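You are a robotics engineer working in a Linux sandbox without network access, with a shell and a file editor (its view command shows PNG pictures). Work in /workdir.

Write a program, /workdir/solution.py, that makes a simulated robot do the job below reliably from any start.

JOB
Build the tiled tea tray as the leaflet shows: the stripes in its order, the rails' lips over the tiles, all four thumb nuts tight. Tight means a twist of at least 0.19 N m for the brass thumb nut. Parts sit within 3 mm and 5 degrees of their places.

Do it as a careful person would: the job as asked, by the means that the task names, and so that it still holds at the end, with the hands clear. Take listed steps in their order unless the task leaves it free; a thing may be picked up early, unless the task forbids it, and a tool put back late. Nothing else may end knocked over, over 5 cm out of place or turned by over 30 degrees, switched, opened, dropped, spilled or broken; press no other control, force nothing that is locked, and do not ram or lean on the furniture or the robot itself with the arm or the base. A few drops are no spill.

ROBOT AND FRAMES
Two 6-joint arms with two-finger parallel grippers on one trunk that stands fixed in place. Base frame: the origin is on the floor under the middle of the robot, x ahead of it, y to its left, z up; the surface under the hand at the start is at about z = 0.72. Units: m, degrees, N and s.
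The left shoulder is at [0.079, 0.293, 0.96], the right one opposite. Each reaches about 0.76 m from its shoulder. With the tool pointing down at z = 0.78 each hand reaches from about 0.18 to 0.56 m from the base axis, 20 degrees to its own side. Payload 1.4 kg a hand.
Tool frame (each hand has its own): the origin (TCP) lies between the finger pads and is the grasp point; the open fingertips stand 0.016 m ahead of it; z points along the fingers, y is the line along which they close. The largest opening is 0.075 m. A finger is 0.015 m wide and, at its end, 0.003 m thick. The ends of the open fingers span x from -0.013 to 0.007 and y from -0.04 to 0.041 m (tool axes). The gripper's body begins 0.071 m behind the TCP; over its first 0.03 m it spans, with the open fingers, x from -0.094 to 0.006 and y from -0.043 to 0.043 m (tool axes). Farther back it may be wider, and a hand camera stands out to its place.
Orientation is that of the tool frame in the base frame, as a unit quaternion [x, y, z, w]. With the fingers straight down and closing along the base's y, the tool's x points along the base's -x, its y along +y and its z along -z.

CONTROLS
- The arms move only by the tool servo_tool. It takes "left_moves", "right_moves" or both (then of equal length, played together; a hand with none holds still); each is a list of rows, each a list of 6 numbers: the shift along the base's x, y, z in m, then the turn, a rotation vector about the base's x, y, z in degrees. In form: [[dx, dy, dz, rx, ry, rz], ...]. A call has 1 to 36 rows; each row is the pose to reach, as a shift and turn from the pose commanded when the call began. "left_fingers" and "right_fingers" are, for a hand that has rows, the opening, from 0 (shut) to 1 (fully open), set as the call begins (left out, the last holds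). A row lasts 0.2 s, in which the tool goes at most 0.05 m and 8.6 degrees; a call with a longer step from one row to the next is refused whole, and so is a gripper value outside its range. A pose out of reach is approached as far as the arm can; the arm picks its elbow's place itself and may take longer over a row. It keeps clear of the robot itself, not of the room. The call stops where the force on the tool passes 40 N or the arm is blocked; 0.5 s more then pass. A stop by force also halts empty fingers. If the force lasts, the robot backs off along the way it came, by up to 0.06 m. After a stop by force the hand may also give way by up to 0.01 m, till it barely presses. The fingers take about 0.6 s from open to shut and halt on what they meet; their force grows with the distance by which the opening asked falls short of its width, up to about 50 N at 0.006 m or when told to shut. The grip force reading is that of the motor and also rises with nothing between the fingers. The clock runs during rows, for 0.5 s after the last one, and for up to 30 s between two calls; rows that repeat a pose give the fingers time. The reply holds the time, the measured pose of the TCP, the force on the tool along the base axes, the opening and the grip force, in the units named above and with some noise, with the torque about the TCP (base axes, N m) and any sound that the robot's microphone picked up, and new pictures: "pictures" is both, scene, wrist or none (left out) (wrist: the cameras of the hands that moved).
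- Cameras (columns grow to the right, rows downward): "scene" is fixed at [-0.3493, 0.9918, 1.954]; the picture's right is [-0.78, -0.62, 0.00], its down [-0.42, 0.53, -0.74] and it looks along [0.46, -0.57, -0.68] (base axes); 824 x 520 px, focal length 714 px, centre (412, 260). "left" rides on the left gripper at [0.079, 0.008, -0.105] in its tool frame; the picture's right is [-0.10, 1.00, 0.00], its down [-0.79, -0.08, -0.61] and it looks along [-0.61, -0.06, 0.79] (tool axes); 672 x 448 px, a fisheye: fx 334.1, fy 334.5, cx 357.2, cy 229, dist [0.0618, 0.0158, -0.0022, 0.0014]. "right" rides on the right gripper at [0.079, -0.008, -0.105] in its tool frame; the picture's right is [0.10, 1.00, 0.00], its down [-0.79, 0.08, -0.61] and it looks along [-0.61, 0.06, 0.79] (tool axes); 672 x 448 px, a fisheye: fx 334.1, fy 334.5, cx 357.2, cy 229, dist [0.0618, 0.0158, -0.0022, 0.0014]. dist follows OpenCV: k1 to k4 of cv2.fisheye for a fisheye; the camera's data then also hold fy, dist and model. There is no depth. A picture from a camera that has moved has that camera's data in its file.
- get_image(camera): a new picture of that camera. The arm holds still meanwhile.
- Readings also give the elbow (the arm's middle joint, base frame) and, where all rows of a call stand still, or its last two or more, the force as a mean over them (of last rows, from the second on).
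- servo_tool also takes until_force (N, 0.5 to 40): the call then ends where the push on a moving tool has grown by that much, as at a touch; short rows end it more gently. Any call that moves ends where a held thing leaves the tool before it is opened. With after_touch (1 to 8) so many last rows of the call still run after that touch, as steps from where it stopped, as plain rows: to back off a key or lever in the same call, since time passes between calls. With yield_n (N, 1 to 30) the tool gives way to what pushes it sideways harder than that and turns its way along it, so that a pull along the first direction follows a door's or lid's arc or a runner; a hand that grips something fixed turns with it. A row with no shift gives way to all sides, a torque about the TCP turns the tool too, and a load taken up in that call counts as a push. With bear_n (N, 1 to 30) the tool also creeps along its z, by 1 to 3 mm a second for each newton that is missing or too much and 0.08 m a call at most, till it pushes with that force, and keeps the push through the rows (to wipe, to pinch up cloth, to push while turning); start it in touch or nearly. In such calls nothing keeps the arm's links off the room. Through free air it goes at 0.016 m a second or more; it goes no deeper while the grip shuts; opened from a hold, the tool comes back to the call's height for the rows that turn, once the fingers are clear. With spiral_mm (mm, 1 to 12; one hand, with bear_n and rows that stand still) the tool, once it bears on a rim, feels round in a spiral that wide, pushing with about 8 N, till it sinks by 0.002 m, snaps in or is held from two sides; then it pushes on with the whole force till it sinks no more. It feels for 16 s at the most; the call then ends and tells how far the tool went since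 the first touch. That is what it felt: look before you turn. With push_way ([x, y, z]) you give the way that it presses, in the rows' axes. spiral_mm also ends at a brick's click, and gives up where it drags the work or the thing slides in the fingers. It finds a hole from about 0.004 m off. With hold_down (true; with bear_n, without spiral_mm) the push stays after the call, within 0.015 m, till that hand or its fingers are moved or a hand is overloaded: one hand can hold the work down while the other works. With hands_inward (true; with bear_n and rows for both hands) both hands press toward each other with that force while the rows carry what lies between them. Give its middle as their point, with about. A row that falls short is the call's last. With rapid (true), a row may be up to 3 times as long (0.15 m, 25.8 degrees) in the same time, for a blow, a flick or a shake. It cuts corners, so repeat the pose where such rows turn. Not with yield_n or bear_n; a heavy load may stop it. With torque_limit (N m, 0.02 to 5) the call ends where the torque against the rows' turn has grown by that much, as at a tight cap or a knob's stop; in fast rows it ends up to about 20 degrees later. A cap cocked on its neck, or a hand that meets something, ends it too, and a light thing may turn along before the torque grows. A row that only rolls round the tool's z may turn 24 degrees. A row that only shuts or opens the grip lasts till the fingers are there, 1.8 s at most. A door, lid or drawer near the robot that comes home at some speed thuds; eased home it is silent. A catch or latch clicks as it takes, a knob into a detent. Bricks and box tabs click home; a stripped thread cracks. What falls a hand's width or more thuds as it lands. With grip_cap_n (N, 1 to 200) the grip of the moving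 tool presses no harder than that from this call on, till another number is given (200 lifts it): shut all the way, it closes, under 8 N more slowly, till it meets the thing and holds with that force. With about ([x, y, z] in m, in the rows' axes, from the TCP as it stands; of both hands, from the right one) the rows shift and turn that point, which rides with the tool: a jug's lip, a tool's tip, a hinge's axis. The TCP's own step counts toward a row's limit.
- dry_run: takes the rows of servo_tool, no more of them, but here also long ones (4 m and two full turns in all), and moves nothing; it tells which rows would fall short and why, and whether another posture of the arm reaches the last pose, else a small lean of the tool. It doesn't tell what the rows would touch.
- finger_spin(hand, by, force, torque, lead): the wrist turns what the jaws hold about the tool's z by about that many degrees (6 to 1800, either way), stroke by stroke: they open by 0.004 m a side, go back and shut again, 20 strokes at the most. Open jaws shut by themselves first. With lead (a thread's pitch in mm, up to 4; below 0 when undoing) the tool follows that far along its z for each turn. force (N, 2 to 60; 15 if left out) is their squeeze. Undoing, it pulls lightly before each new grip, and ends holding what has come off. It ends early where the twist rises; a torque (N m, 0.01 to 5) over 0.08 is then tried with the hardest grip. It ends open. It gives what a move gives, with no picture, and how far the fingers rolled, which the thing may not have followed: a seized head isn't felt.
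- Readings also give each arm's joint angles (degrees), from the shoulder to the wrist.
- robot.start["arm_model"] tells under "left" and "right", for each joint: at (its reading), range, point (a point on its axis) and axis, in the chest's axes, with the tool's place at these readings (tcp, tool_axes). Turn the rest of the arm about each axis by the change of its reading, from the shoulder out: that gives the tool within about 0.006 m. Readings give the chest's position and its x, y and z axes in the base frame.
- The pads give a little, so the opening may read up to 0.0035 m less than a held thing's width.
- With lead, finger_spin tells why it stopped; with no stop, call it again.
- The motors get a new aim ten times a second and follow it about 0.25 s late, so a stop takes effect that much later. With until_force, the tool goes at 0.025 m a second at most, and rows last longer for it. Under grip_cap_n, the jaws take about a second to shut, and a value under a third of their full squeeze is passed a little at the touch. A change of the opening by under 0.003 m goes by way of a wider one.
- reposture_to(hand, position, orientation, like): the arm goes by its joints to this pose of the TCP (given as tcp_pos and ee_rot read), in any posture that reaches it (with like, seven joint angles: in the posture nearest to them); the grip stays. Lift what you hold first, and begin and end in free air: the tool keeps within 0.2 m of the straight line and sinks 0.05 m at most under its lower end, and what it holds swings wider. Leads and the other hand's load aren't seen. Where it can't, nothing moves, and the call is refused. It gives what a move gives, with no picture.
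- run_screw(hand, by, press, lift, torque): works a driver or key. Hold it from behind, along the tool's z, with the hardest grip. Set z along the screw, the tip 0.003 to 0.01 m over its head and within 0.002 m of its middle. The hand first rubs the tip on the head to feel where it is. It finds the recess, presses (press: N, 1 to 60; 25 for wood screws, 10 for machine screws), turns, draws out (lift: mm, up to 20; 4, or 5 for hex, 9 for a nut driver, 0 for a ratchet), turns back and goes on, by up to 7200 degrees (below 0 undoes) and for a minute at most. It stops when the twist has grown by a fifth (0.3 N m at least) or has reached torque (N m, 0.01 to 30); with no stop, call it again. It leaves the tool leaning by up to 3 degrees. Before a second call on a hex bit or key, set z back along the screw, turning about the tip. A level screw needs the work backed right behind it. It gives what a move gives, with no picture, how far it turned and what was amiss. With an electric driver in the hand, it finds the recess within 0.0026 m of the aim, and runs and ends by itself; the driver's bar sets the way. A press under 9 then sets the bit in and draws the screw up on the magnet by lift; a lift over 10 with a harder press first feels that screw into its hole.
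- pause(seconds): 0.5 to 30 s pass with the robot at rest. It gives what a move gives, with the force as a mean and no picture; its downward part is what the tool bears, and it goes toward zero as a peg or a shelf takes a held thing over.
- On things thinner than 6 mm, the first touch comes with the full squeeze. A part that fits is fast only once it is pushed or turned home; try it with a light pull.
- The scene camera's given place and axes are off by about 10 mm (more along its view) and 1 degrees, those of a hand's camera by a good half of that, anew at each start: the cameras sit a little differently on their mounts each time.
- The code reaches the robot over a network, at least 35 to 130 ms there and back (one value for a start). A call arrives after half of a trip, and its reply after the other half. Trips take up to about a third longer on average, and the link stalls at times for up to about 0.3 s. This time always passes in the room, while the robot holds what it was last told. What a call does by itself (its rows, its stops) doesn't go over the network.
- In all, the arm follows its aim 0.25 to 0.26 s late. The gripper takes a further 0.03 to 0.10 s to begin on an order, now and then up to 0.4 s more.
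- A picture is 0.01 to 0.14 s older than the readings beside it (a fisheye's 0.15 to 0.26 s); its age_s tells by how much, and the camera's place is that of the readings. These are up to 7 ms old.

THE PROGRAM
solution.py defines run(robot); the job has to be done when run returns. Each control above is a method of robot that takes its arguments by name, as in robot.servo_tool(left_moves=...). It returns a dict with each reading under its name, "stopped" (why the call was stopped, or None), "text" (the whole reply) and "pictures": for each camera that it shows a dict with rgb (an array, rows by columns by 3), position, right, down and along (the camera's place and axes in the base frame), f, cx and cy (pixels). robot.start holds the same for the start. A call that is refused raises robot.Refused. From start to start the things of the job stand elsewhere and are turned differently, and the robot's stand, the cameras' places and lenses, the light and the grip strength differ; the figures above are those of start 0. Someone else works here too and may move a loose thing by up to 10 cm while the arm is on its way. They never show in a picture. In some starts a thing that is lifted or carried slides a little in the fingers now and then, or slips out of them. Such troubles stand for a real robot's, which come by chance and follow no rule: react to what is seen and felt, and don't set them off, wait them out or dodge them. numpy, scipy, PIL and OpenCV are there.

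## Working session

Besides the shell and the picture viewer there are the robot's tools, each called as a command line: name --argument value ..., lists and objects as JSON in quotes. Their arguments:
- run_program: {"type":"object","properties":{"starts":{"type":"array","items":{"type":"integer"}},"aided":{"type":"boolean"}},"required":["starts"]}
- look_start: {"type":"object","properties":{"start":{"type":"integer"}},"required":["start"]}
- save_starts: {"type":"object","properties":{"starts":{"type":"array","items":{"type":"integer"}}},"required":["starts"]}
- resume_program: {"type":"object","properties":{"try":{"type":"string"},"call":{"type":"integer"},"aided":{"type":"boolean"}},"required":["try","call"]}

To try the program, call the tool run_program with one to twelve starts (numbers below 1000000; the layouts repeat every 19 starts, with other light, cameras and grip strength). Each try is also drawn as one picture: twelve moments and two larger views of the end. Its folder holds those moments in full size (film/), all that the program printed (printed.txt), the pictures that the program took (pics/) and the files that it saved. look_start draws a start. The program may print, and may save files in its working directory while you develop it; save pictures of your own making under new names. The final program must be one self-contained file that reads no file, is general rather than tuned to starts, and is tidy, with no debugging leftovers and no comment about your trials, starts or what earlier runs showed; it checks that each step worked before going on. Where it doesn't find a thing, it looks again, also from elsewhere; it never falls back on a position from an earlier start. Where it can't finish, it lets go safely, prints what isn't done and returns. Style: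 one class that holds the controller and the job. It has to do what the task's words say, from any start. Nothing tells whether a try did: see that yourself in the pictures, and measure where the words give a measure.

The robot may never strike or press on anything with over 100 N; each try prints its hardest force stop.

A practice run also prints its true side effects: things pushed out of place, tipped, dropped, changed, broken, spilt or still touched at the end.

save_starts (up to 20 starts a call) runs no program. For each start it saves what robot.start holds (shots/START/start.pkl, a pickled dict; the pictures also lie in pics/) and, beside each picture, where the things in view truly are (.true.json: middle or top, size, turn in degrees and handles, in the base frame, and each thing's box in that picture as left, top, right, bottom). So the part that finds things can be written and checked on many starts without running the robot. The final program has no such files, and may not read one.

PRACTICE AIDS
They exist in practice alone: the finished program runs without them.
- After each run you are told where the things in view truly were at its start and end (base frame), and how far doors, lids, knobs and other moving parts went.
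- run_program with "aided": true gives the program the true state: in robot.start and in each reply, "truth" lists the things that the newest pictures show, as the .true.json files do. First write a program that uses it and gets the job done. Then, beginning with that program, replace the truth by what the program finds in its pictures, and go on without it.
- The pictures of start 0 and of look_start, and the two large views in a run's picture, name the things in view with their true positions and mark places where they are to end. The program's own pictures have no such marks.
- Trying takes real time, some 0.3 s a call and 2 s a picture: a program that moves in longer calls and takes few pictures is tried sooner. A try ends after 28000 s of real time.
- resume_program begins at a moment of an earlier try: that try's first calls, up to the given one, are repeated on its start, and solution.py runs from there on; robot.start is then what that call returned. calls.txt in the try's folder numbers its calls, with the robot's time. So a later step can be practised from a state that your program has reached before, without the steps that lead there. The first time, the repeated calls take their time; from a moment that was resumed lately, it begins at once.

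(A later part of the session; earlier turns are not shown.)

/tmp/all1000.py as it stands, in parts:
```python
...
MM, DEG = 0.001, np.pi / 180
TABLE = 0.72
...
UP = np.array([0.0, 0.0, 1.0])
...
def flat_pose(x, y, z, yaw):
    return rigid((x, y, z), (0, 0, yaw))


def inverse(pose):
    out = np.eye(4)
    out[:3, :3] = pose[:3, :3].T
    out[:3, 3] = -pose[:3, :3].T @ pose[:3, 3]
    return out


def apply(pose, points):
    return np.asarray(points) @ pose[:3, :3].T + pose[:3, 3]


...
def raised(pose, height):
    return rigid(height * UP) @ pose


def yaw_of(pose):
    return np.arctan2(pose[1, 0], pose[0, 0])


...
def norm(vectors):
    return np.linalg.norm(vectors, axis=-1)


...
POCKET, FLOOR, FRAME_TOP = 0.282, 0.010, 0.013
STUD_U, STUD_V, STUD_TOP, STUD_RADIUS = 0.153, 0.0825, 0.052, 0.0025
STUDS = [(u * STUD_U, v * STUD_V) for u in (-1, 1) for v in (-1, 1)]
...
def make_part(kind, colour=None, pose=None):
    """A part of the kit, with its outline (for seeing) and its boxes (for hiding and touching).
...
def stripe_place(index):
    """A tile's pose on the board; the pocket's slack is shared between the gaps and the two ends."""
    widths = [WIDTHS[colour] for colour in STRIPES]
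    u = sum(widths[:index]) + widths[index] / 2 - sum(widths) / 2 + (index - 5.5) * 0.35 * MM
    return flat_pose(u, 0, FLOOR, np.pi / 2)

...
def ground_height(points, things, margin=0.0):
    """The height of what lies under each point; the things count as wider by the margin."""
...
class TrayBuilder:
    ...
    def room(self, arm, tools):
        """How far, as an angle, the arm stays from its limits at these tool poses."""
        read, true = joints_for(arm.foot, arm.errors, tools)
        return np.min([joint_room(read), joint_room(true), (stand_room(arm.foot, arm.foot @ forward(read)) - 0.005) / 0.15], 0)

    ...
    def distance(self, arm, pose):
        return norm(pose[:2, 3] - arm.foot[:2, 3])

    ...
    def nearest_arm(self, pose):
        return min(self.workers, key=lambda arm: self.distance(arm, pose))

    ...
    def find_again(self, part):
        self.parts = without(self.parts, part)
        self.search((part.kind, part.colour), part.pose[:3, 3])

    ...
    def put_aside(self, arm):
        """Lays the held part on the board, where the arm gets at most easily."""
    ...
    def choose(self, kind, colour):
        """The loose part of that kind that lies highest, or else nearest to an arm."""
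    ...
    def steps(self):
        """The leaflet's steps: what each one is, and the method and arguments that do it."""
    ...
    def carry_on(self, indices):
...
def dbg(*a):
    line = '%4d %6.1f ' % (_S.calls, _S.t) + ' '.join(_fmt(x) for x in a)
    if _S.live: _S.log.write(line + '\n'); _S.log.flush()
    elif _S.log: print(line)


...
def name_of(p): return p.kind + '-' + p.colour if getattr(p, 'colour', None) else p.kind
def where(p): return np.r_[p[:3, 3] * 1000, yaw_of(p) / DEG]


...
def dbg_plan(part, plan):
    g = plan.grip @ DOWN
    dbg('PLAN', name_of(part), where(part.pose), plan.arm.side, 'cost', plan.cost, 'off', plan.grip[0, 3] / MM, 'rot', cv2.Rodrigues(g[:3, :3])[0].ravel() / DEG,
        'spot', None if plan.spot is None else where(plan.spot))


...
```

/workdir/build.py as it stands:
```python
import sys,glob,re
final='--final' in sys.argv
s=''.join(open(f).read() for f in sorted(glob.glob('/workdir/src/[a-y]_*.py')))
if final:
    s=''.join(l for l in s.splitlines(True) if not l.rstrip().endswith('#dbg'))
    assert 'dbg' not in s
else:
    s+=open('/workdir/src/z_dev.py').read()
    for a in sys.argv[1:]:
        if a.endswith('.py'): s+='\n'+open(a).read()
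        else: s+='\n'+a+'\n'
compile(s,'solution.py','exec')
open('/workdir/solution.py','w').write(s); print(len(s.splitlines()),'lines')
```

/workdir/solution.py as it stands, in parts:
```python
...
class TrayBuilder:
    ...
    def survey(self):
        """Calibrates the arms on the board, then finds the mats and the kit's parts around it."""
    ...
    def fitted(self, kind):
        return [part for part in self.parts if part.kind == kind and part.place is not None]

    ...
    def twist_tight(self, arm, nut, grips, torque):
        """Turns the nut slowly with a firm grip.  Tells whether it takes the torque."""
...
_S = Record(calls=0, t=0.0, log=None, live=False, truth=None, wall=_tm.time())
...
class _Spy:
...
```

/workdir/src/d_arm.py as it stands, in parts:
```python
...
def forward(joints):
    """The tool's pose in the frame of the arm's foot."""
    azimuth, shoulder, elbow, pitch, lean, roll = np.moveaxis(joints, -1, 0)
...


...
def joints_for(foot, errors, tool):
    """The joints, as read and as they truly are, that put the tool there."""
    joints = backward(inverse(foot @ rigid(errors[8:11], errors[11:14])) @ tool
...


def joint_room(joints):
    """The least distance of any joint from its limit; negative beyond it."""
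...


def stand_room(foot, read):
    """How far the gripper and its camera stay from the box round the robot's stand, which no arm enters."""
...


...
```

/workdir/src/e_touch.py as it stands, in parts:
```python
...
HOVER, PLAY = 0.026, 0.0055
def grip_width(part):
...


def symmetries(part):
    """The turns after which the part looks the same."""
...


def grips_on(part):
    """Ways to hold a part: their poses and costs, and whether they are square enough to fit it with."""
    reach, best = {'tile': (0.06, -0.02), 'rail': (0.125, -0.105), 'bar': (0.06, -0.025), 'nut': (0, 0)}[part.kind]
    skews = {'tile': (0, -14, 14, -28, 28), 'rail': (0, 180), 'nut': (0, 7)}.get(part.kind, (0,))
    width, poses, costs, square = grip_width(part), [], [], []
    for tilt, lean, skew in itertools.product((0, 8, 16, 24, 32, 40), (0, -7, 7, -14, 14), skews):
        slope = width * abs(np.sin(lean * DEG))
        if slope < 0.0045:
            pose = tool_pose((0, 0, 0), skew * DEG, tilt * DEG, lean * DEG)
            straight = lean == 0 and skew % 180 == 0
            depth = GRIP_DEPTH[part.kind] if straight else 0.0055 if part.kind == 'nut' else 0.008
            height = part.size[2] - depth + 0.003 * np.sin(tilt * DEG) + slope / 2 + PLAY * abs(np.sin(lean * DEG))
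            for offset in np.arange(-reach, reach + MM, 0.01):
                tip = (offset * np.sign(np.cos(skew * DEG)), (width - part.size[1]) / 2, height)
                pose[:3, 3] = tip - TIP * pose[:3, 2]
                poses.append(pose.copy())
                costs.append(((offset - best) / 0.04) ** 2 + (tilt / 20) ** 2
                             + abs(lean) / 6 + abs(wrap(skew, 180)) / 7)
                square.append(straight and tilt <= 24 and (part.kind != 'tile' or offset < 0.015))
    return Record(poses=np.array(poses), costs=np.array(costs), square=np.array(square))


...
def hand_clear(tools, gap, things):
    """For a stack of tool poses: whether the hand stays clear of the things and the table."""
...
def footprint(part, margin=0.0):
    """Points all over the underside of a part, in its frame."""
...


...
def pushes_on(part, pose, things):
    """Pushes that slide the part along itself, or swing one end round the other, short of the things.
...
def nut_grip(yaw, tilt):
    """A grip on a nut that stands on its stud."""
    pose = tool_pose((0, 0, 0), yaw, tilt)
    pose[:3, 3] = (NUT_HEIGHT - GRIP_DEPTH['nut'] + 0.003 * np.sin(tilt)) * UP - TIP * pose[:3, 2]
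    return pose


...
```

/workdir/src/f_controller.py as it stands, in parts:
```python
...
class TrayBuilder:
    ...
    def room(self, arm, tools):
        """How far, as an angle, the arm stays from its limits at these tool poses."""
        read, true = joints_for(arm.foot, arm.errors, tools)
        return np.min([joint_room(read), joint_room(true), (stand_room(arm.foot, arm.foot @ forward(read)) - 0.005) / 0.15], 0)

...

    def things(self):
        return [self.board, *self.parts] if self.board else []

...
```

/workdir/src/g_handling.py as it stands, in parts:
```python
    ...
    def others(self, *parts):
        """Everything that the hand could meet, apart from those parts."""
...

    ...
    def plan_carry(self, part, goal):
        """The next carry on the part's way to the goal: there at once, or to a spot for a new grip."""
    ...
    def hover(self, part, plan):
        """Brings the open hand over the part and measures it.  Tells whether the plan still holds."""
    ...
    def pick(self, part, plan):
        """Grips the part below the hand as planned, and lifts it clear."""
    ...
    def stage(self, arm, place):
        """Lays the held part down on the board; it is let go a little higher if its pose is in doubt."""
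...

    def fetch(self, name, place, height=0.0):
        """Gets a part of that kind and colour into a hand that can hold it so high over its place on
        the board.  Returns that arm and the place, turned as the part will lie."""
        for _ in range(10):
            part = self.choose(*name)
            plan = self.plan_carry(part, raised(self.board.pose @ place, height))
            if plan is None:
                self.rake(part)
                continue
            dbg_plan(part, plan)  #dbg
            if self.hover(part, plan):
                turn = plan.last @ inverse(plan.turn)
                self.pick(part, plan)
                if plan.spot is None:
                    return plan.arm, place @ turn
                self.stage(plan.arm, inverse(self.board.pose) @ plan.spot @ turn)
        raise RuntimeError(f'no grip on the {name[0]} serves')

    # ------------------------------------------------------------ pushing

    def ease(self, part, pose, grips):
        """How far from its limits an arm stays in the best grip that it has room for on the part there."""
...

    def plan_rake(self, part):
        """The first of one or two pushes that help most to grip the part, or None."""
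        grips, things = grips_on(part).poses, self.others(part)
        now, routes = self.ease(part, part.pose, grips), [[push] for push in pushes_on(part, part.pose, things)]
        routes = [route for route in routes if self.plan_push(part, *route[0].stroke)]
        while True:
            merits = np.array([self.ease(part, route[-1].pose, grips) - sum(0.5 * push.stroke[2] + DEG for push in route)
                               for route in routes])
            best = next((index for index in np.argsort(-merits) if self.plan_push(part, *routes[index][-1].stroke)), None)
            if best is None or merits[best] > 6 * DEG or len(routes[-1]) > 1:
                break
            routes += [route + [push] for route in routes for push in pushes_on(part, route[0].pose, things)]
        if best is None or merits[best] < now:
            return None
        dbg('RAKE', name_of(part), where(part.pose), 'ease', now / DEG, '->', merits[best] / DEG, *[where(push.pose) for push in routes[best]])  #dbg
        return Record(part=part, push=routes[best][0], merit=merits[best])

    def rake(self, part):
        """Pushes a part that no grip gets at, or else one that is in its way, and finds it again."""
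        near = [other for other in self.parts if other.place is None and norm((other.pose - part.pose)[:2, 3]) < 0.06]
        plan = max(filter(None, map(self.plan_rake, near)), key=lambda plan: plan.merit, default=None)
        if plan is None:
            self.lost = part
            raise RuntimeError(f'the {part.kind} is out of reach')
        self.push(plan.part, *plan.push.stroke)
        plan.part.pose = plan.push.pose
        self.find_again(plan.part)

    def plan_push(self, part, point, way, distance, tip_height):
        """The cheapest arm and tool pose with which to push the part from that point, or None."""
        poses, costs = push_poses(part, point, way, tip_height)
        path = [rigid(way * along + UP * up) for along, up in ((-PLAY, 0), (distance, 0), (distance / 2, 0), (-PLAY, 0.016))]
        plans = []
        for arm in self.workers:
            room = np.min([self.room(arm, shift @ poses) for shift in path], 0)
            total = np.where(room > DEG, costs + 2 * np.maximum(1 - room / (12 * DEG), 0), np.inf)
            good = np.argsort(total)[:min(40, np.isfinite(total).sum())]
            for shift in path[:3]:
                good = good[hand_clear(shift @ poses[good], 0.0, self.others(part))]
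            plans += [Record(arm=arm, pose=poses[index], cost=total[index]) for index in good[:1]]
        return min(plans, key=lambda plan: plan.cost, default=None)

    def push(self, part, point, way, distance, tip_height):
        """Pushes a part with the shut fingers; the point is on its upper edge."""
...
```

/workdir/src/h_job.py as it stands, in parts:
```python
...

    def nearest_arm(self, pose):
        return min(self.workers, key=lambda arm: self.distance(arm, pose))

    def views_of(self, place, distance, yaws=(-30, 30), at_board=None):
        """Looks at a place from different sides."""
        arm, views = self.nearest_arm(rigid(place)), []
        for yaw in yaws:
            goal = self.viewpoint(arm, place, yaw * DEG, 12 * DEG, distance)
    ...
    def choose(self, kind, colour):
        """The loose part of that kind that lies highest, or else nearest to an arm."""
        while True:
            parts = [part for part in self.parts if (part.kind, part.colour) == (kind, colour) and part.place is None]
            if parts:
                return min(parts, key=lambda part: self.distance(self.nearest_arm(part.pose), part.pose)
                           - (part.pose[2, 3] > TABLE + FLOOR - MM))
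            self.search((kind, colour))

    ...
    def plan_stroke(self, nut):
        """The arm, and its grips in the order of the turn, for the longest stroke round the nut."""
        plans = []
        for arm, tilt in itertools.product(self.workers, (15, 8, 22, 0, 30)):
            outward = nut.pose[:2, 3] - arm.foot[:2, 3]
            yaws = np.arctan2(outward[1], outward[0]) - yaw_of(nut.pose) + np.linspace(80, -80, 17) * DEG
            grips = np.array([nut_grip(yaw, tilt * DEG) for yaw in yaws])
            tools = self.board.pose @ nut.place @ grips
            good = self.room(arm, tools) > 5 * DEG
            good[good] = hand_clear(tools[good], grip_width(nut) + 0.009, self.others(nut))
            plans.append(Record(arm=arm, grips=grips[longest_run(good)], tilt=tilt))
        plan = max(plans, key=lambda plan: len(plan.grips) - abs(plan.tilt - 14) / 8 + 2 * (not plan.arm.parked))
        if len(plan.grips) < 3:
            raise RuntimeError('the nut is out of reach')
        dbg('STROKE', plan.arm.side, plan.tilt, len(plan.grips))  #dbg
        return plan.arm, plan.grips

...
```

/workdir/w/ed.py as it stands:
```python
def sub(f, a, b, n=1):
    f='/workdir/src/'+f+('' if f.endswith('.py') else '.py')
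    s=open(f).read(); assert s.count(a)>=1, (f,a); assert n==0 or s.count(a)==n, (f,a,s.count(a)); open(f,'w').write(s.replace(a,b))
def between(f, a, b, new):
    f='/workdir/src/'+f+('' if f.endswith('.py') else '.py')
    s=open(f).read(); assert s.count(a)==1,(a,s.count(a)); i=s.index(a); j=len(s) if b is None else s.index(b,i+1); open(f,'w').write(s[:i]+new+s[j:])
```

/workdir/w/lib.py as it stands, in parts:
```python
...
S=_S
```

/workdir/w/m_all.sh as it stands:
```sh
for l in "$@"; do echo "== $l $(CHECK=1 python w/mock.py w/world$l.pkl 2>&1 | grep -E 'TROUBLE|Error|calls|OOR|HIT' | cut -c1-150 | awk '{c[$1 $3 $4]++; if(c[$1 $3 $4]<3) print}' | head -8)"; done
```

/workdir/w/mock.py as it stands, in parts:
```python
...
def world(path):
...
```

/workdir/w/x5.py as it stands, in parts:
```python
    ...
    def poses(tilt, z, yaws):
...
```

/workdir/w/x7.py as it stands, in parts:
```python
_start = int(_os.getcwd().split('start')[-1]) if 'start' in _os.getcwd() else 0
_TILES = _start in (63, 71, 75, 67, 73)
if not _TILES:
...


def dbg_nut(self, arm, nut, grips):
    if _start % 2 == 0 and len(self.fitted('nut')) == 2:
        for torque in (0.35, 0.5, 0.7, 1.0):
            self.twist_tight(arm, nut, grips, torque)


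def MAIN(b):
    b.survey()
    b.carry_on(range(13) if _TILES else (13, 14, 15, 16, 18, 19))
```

```bash
cd /workdir; cat > w/e1.py <<'EOF'
from ed import *
between('g_handling', "    def fetch(self", "    # ------------------------------------------------------------ pushing", '''    def advance(self, part, place, height):
        """One step toward holding the part so high over its place on the board.  If it is the last,
        returns the arm and the place, turned as the part will lie."""
        plan = self.plan_carry(part, raised(self.board.pose @ place, height))
        if plan and self.hover(part, plan):
            dbg_plan(part, plan)  #dbg
            turn = plan.last @ inverse(plan.turn)
            self.pick(part, plan)
            if plan.spot is None:
                return plan.arm, place @ turn
            self.stage(plan.arm, inverse(self.board.pose) @ plan.spot @ turn)
        elif not plan and not self.rake(part):
            in_the_way = [other for other in self.parts if other.place is None and other.kind == part.kind
                          and norm((other.pose - part.pose)[:2, 3]) < 0.07 and self.remoteness(other) < self.remoteness(part)]
            if not in_the_way:
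                self.lost = part
                raise RuntimeError(f'the {part.kind} is out of reach')
            holding = self.advance(in_the_way[0], place, height)
            if holding:
                self.put_aside(holding[0])
        return None

    def fetch(self, name, place, height=0.0):
        """Gets a part of that kind and colour into a hand, as advance() tells it."""
        for _ in range(10):
            holding = self.advance(self.choose(*name), place, height)
            if holding:
                return holding
        raise RuntimeError(f'no grip on the {name[0]} serves')

''')
between('g_handling', "    def plan_rake(self", "    def plan_push(", '''    def rake(self, part):
        """Makes the first of one or two pushes after which the part can be gripped, if there are such."""
        grips, things = grips_on(part).poses, self.others(part)
        firsts = [push for push in pushes_on(part, part.pose, things) if self.plan_push(part, *push.stroke)]
        for routes in (([first] for first in firsts),
                       ([first, second] for first in firsts for second in pushes_on(part, first.pose, things))):
            rated = [(self.ease(part, route[-1].pose, grips) - sum(0.5 * push.stroke[2] for push in route), route)
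                     for route in routes]
            for merit, route in sorted(rated, key=lambda pair: -pair[0]):
                if merit > 2 * DEG and self.plan_push(part, *route[-1].stroke):
                    dbg('RAKE', name_of(part), where(part.pose), 'ease', merit / DEG, *[where(push.pose) for push in route])  #dbg
                    self.push(part, *route[0].stroke)
                    part.pose = route[0].pose
                    self.find_again(part)
                    return True
        return False

''')
sub('h_job', '''                return min(parts, key=lambda part: self.distance(self.nearest_arm(part.pose), part.pose)
                           - (part.pose[2, 3] > TABLE + FLOOR - MM))''', '''                return min(parts, key=lambda part: self.remoteness(part) - (part.pose[2, 3] > TABLE + FLOOR - MM))''')
sub('h_job', '''    def nearest_arm(self, pose):
        return min(self.workers, key=lambda arm: self.distance(arm, pose))

''', '')
sub('f_controller', '''    def things(self):''', '''    def nearest_arm(self, pose):
        return min(self.workers, key=lambda arm: self.distance(arm, pose))

    def remoteness(self, part):
        return self.distance(self.nearest_arm(part.pose), part.pose)

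    def things(self):''')
EOF
cd w && python e1.py && cd ..; export OMP_NUM_THREADS=1; (for l in 1 ; do echo == $l; CHECK=1 python w/mock.py w/world$l.pkl  2>&1 | grep -E 'RAKE|PUSH|TROUBLE|Error|calls|OOR|HIT|PLAN.*spot \[' | cut -c1-170 | uniq| head -34; done) > /tmp/o1 & bash w/m_all.sh 0 2 3 4 > /tmp/o2; wait; cat /tmp/o1 /tmp/o2; ls shots/17/pics
```

```text
== 1
  55  103.0 RAKE tile-black [636.4 -55.5 728.0 -45.5] ease 19.28 [618.9 -37.7 728.0 -45.5]
  55  103.0 PUSH tile-black right [685.5 -105.4 738.0] [-0.7 0.7 0.0] 25.00 cost 5.14
  62  120.2 PLAN tile-black [618.9 -37.7 728.0 -45.5] right cost 5.65 off -56.51 rot [13.8 -23.9 -2.9] spot [423.7 -367.2 740.0 -15.5]
  81  155.4 PLAN tile-white [607.5 -84.1 728.0 -45.4] right cost 3.59 off -46.51 rot [6.9 -24.0 -1.5] spot [405.9 -384.7 740.0 -15.5]
HIT? 81 [573.52 -52.3  748.22 131.52]
 111  210.6 PLAN tile-beige [659.6 -251.9 728.0 -45.3] right cost 2.90 off -36.51 rot [6.9 -24.0 -1.5] spot [388.0 -402.2 740.0 -15.5]
HIT? 111 [ 632.69 -227.2   748.22  131.57]
 129  241.2 RAKE tile-white [717.3 -195.7 728.0 -45.5] ease 15.17 [657.7 -135.1 728.0 -45.5]
 129  241.2 PUSH tile-white right [766.4 -245.6 738.0] [-0.7 0.7 0.0] 85.00 cost 7.84
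 135  255.0 TROUBLE the tile is out of reach
 137  257.8 TROUBLE the tile is out of reach
 139  260.0 TROUBLE the tile is out of reach
 141  262.2 TROUBLE the tile is out of reach
 143  264.4 TROUBLE the tile is out of reach
calls 143 pics 74 sim 264.4000000000001 cpu 161.89215898513794
    raise RuntimeError(trouble)
RuntimeError: the tile is out of reach
== 0  113  254.4 TROUBLE a tile is not to be found
 141  354.6 TROUBLE a tile is not to be found
 169  454.8 TROUBLE a tile is not to be found
 197  555.0 TROUBLE a tile is not to be found
 225  655.2 TROUBLE a tile is not to be found
calls 225 pics 176 sim 655.2000000000003 cpu 87.39295101165771
    raise RuntimeError(trouble)
RuntimeError: a tile is not to be found
== 2  113  253.6 TROUBLE a tile is not to be found
 141  354.6 TROUBLE a tile is not to be found
 169  455.6 TROUBLE a tile is not to be found
 197  556.6 TROUBLE a tile is not to be found
 225  657.6 TROUBLE a tile is not to be found
calls 225 pics 176 sim 657.6000000000001 cpu 79.03295922279358
    raise RuntimeError(trouble)
RuntimeError: a tile is not to be found
== 3 HIT? 100 [643.41 352.62 741.01  95.89]
HIT? 100 [643.41 352.62 741.01  95.89]
HIT? 147 [ 373.01 -237.78  752.52 -179.95]
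HIT? 147 [ 373.01 -237.78  752.52 -179.95]
HIT? 156 [ 322.77   45.52  764.5  -178.26]
HIT? 156 [ 322.77   45.52  764.5  -178.26]
HIT? 172 [ 370.69 -179.89  752.76 -179.93]
HIT? 172 [ 370.69 -179.89  752.76 -179.93]
== 4 HIT? 139 [ 314.99 -241.48  752.52  179.29]
HIT? 139 [ 314.99 -241.48  752.52  179.29]
HIT? 148 [273.61  92.03 764.5  149.47]
HIT? 148 [273.61  92.03 764.5  149.47]
HIT? 164 [ 315.46 -183.53  752.52  179.35]
HIT? 164 [ 315.46 -183.53  752.52  179.35]
HIT? 179 [ 469.27 -307.93  776.01  179.33]
HIT? 179 [ 469.27 -307.93  776.01  179.33]
000_left.json
000_left.png
000_left.true.json
000_right.json
000_right.png
000_right.true.json
000_scene.json
000_scene.png
000_scene.true.json
```

```bash
cd /workdir; cat > w/e1.py <<'EOF'
from ed import *
between('g_handling', "            in_the_way = [", "            if not in_the_way", '''            around = apply(part.pose, footprint(part, 0.035))
            in_the_way = [other for other in self.parts if other.place is None and other.kind == part.kind
                          and self.remoteness(other) < self.remoteness(part) and ground_height(around, [other]).max() > TABLE]
''')
EOF
cd w && python e1.py && cd ..; export OMP_NUM_THREADS=1; (for l in 1 ; do echo == $l; python w/mock.py w/world$l.pkl  2>&1 | grep -E 'RAKE|PUSH|TROUBLE|Error|calls|OOR|HIT|PLAN.*spot \[' | cut -c1-170 | uniq| head -34; done) > /tmp/o1 & sed -i 's/CHECK=1 //' w/m_all.sh; bash w/m_all.sh 5 7 8 9 10 11 > /tmp/o2; wait; cat /tmp/o1 /tmp/o2
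```

```text
Still running in the background as job /tmp/bash_jobs.1000/a34e88a92e19 (pid 7818).
```

View /workdir/shots/17/pics/000_scene.png

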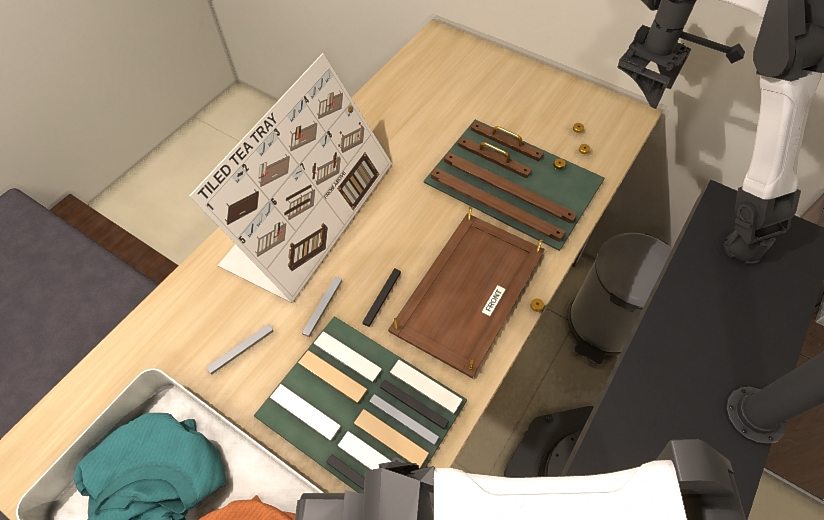

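```bash
sleep 20; cat /tmp/o1 /tmp/o2; ps aux | grep mock | head -5
```

```text
== 1
== 5 calls 430 pics 228 sim 1026.6000000000033 cpu 94.37717294692993
== 7 calls 419 pics 225 sim 1013.6000000000029 cpu 75.85403895378113
== 8 calls 432 pics 230 sim 1016.4000000000025 cpu 98.72467064857483
== 9 calls 450 pics 237 sim 1074.000000000002 cpu 109.30733036994934
== 10  408 1008.6 TROUBLE a nut is not to be found
 436 1110.2 TROUBLE a nut is not to be found
 464 1211.8 TROUBLE a nut is not to be found
 492 1313.4 TROUBLE a nut is not to be found
 520 1415.0 TROUBLE a nut is not to be found
calls 520 pics 326 sim 1415.000000000001 cpu 120.029700756073
    raise RuntimeError(trouble)
RuntimeError: a nut is not to be found
agent     7895  0.0  0.0   4320  2672 ?        S    00:37   0:00 grep mock
```

```bash
cd /workdir; kill -- -$(cat /tmp/bash_jobs.1000/a34e88a92e19/pid); export OMP_NUM_THREADS=1; timeout 200 python -u w/mock.py w/world1.pkl > /tmp/o1 2>&1 & timeout 200 python -u w/mock.py w/world11.pkl > /tmp/o2 2>&1; wait;  grep -E 'RAKE|PUSH|TROUBLE|Error|calls|OOR|HIT|PLAN|STEP' /tmp/o1 | cut -c1-150 | tail -22; tail -3 /tmp/o2
```

```text
 194  374.6 PLAN tile-black [423.7 -367.2 740.0 14.5] right cost 0.04 off -20.00 rot [0.0 0.0 0.0] spot None
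 204  391.0 STEP 12 the check of the tiles
 208  406.8 STEP 13 the front rail
 209  410.4 PLAN rail [246.2 -577.4 728.0 -45.6] right cost 2.53 off -75.00 rot [0.0 0.0 0.0] spot [388.0 -402.2 740.0 -105.5]
 218  430.0 PLAN rail [388.0 -402.2 740.0 -105.5] right cost 2.22 off 85.00 rot [0.0 -0.0 180.0] spot None
 232  464.6 STEP 14 the back rail
 233  468.0 PLAN rail [204.7 -618.0 728.0 -45.6] right cost 0.46 off -95.00 rot [0.0 0.0 0.0] spot None
 247  504.2 STEP 15 the left bar
 248  508.8 PLAN bar [209.3 -711.7 728.0 -45.6] right cost 0.24 off -20.00 rot [0.0 0.0 0.0] spot None
 262  543.0 STEP 16 the right bar
 263  548.2 PLAN bar [164.7 -755.3 728.0 -45.6] right cost 0.28 off -10.00 rot [0.0 0.0 0.0] spot None
 277  581.2 STEP 17 nut 1
 278  585.2 PLAN nut [-2.8 -560.4 720.0 -0.7] right cost 0.09 off 0.00 rot [0.0 0.0 0.0] spot None
 321  699.8 STEP 18 nut 2
 322  704.8 PLAN nut [111.0 -611.7 728.0 -0.7] right cost 0.11 off 0.00 rot [0.0 0.0 0.0] spot None
 365  817.0 STEP 19 nut 3
 365  817.0 RAKE nut [-33.3 -603.0 718.6 -0.4] ease 19.66 [-39.7 -613.2 718.6 -0.4]
 365  817.0 PUSH nut right [-28.8 -589.9 729.3] [-0.5 -0.8 0.0] 12.00 cost 0.86
 371  829.6 RAKE nut [-39.7 -613.2 720.0 -0.4] ease 19.66 [-45.8 -623.5 720.0 -0.4]
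 371  829.6 PUSH nut right [-33.2 -602.1 732.0] [-0.5 -0.9 0.0] 12.00 cost 0.36
 377  839.4 RAKE nut [-45.8 -623.5 720.0 -0.4] ease 19.66 [-57.8 -623.5 720.0 -0.4]
 377  839.4 PUSH nut right [-33.0 -623.6 732.0] [-1.0 0.0 0.0] 12.00 cost 0.00
 431 1043.2 TWIST 0.25 torque [0, 0, 0]
 433 1046.0 NUT 0.80 [0.0 0.0 0.0]
calls 434 pics 228 sim 1049.8000000000034 cpu 118.83785462379456
```

```bash
cd /workdir; export OMP_NUM_THREADS=1; cat > w/k2.py <<'EOF'
from mock import *
for L in (0,1,2,3,4,5,7,8,9,10,11,12,13,15,16,17):
    b=world('w/world%d.pkl'%L); nut=make_part('nut'); nut.pose=flat_pose(0,0,0,0); g=grips_on(nut); out=[]
    for u,v in STUDS:
        P=b.board.pose@flat_pose(u,v,STUD_TOP,0)
        tools=(P@symmetries(nut)[:,None]@g.poses[g.square]).reshape(-1,4,4)
        r=[(np.minimum(b.room(a,tools),b.room(a,raised(tools,HOVER))+3*DEG)).max()/DEG for a in b.workers]
        out.append('%s %.0f'%(where(P)[:2].round(),max(r)))
    print(L,*out,sep=' | ')
EOF
python w/k2.py
```

```text
0 | [339.  91.] 42 | [504.  91.] 56 | [ 338. -215.] 36 | [ 503. -215.] 50
1 | [ 415. -211.] 46 | [ 531. -329.] 53 | [ 197. -426.] -2 | [ 312. -543.] 43
2 | [343. 189.] 39 | [508. 193.] 51 | [ 351. -117.] 46 | [ 516. -113.] 55
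3 | [341. 197.] 40 | [506. 202.] 52 | [ 350. -109.] 46 | [ 515. -104.] 55
4 | [282. 191.] 25 | [447. 189.] 48 | [ 279. -115.] 24 | [ 444. -117.] 49
5 | [399. 241.] 41 | [563. 226.] 51 | [372. -64.] 50 | [536. -78.] 46
7 | [379. 153.] 44 | [544. 153.] 52 | [ 378. -153.] 42 | [ 543. -153.] 53
8 | [388. 252.] 41 | [553. 256.] 55 | [395. -54.] 52 | [560. -50.] 30
9 | [367.  98.] 49 | [532.  98.] 50 | [ 368. -208.] 39 | [ 533. -208.] 54
10 | [388. 104.] 48 | [553. 112.] 45 | [ 402. -201.] 44 | [ 567. -194.] 49
11 | [343.  49.] 44 | [508.  52.] 52 | [ 350. -257.] 37 | [ 515. -254.] 51
12 | [347. 188.] 40 | [512. 186.] 53 | [ 344. -118.] 41 | [ 509. -120.] 56
13 | [363. 150.] 40 | [528. 151.] 54 | [ 366. -156.] 40 | [ 531. -155.] 55
15 | [400. 147.] 44 | [564. 128.] 42 | [ 364. -157.] 41 | [ 528. -176.] 55
16 | [390.  42.] 53 | [555.  42.] 30 | [ 390. -264.] 41 | [ 555. -264.] 54
17 | [375. 129.] 45 | [540. 135.] 52 | [ 385. -177.] 42 | [ 550. -171.] 52
```

```bash
cd /workdir; export OMP_NUM_THREADS=1; cat > w/e1.py <<'EOF'
from ed import *
sub('g_handling', "        firsts = [push for push", "        needed = max(self.ease(part, part.pose, grips), 0) + 2 * DEG\n        firsts = [push for push")
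sub('g_handling', "if merit > 2 * DEG and", "if merit > needed and")
sub('f_controller', "(stand_room(arm.foot, arm.foot @ forward(read)) - 0.005) / 0.15]", "(stand_room(arm.foot, arm.foot @ forward(read)) - 0.003) / 0.07]")
sub('e_touch', "    for tilt, lean, skew in itertools.product((0, 8, 16, 24, 32, 40), (0, -7", "    for tilt, lean, skew in itertools.product(range(-16 * (part.kind == 'nut'), 41, 8), (0, -7")
sub('e_touch', "height = part.size[2] - depth + 0.003 * np.sin(tilt * DEG) +", "height = part.size[2] - depth + 0.003 * abs(np.sin(tilt * DEG)) +")
sub('e_touch', "0.003 * np.sin(tilt)) * UP", "0.003 * abs(np.sin(tilt))) * UP")
sub('h_job', "(15, 8, 22, 0, 30)", "(15, 8, 22, 0, 30, -8, -15)")
EOF
cd w && python e1.py && cd ..; grep -n "FINGER_" src/c_vision.py | head; cat > w/k3.py <<'EOF'
from mock import *
S.log=True
b=world('w/world1.pkl')
for i,p in enumerate([p for p in b.parts if p.kind=='tile']): p.place=stripe_place(i); p.pose=b.board.pose@p.place
b.carry_on([13,14,15,16,19])
EOF
timeout 300 python w/k3.py 2>&1 | grep -E 'RAKE|PUSH|TROUBLE|Error|calls|OOR|HIT|PLAN|STEP|STROKE|TWIST'
```

```text
4:FINGER_Z = np.array([-68, -50, -40, -30, -20, -10, -5, 0, 4, 8, 12, 16]) * MM
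5:FINGER_THICKNESS = np.array([31, 23.7, 19.6, 15.45, 11.25, 7.25, 6.5, 5.6, 4.9, 4.2, 3.5, 2.7]) * MM
6:FINGER_BACK = -np.array([80, 65, 56.5, 47.4, 38.6, 29.7, 25.1, 20.7, 16.9, 12.2, 7.7, 3.2]) * MM
7:FINGER_FRONT, TIP = 0.006, 0.016
64:    front = np.full_like(FINGER_Z, FINGER_FRONT)
65:    hulls = [[(x, y, z) for x in (-0.09, FINGER_FRONT) for y in np.linspace(-0.05, 0.05, 9)
68:        hulls.append(np.vstack([np.c_[x, side * (gap / 2 + y), FINGER_Z] for x, y in
69:                                ((front, 0 * front), (FINGER_BACK, 0 * front), (front, FINGER_THICKNESS))]))
332:        thickness, back = np.interp(z, FINGER_Z, FINGER_THICKNESS), np.interp(z, FINGER_Z, FINGER_BACK)
333:        curves = [(np.c_[np.full(40, FINGER_FRONT), side * (gap / 2 + thickness), z], (0, -side, 0)),
   0    0.0 STEP 13 the front rail
   1    4.8 PLAN rail [246.2 -577.4 728.0 -45.6] right cost 1.41 off -75.00 rot [0.0 0.0 0.0] spot [388.0 -402.2 740.0 -105.5]
  10   24.6 PLAN rail [388.0 -402.2 740.0 -105.5] right cost 2.22 off 85.00 rot [0.0 -0.0 180.0] spot None
  24   59.4 STEP 14 the back rail
  25   62.8 PLAN rail [204.7 -618.0 728.0 -45.6] right cost 0.41 off -105.00 rot [0.0 0.0 0.0] spot None
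  39   99.0 STEP 15 the left bar
  40  103.6 PLAN bar [209.3 -711.7 728.0 -45.6] right cost 0.24 off -20.00 rot [0.0 0.0 0.0] spot None
  54  137.8 STEP 16 the right bar
  55  143.0 PLAN bar [164.7 -755.3 728.0 -45.6] right cost 0.07 off -20.00 rot [0.0 0.0 0.0] spot None
  69  176.0 STEP 19 nut 3
  70  179.8 PLAN nut [-2.8 -560.4 720.0 -0.7] right cost 0.80 off 4.41 rot [0.0 16.0 0.0] spot None
  80  196.2 TROUBLE the nut is out of reach
  82  199.0 TROUBLE the nut is out of reach
  84  201.2 TROUBLE the nut is out of reach
  86  203.4 TROUBLE the nut is out of reach
  88  205.6 TROUBLE the nut is out of reach
    raise RuntimeError(trouble)
RuntimeError: the nut is out of reach
```

```bash
cd /workdir; export OMP_NUM_THREADS=1; cat > w/k4.py <<'EOF'
from mock import *
b=world('w/world1.pkl')
for i,p in enumerate([p for p in b.parts if p.kind=='tile']): p.place=stripe_place(i); p.pose=b.board.pose@p.place
for kind,idx in (('rail',(13,14)),('bar',(15,16))):
    for p,i in zip([p for p in b.parts if p.kind==kind],idx): p.place=b.steps()[i][-1]; p.pose=b.board.pose@p.place
nut=[p for p in b.parts if p.kind=='nut'][0]; nut.place=b.steps()[19][-1]; nut.pose=b.board.pose@nut.place
arm=b.workers[0]; print(arm.side, arm.errors[:14]/DEG)
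for tilt in (8,0,-8,-15,-22):
    outward = nut.pose[:2, 3] - arm.foot[:2, 3]
    yaws = np.arctan2(outward[1], outward[0]) - yaw_of(nut.pose) + np.linspace(80, -80, 17) * DEG
    tools=nut.pose@np.array([nut_grip(yaw, tilt * DEG) for yaw in yaws])
    read,true=joints_for(arm.foot,arm.errors,tools)
    print(tilt,'joint',(joint_room(read)/DEG).round().astype(int),'\n   stand',(stand_room(arm.foot,arm.foot@forward(read))*1000).round().astype(int),'\n   clear',hand_clear(tools, grip_width(nut) + 0.009, b.others(nut)).astype(int))
EOF
python w/k4.py
```

```text
right [-0.94  0.7   0.08 -0.55  1.98  3.08  0.42 -0.01  0.    0.01 -0.12 -0.11 -1.29 -0.03]
8 joint [-1 -1  0  0  0  0  0  0  0  0  0  0  0  0 -1 -1 -1] 
   stand [-18 -15 -13 -12 -11 -11 -11 -12 -13 -15 -18 -21 -24 -28 -32 -37 -41] 
   clear [1 1 1 1 1 1 1 1 1 1 1 1 1 1 1 1 1]
0 joint [1 3 4 5 6 7 8 8 8 8 8 7 6 5 4 3 1] 
   stand [ -9  -5  -3  -1   0   0  -1  -2  -4  -6  -9 -13 -17 -22 -27 -33 -39] 
   clear [1 1 1 1 0 0 0 1 1 1 1 0 0 1 1 1 1]
-8 joint [ 4  7  9 11 13 15 16 16 16 16 16 15 13 11  9  7  4] 
   stand [ -1   3   7   8   9   9   9   7   5   2  -1  -6 -10 -16 -22 -29 -36] 
   clear [1 1 1 1 0 0 0 1 1 1 0 0 0 1 1 1 1]
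-15 joint [ 7 11 14 17 19 21 22 23 23 23 22 21 19 17 14 11  7] 
   stand [  5  10  14  16  17  17  16  15  13   9   5   1  -5 -10 -17 -24 -32] 
   clear [1 1 1 1 0 0 0 0 1 1 0 0 0 1 1 1 1]
-22 joint [11 16 19 23 25 28 29 30 30 30 29 28 25 23 19 16 11] 
   stand [ 11  17  21  23  24  24  23  22  19  16  12   7   1  -5 -12 -20 -28] 
   clear [1 1 1 0 0 0 0 0 1 1 0 0 0 0 1 1 1]
```

```bash
cd /workdir
python - <<'EOF'
s=open('/workdir/w/x7.py').read()
s=s.replace("(63, 71, 75, 67, 73)","(81, 87, 88, 91, 93, 77)")
s=s[:s.index("def dbg_nut")]+'''def dbg_nut(self, arm, nut, grips):
    if _start in (76, 78, 79) and len(self.fitted('nut')) == 2:
        for torque in (0.35, 0.5, 0.7, 1.0):
            self.twist_tight(arm, nut, grips, torque)


_keep = _Spy.keep
def _capped(self, name, k, r):
    _keep(self, name, k, r)
    if _S.t > 900: raise SystemError('time cap')
_Spy.keep = _capped


def MAIN(b):
    b.survey()
    b.carry_on(range(13) if _TILES else (13, 14, 15, 16) + ((17, 20) if _start % 4 < 2 else (18, 19)))
'''
open('/workdir/w/x9.py','w').write(s)
EOF
python build.py w/x9.py; python -c "import ast;ast.parse(open('solution.py').read())"
```

```text
2341 lines
```

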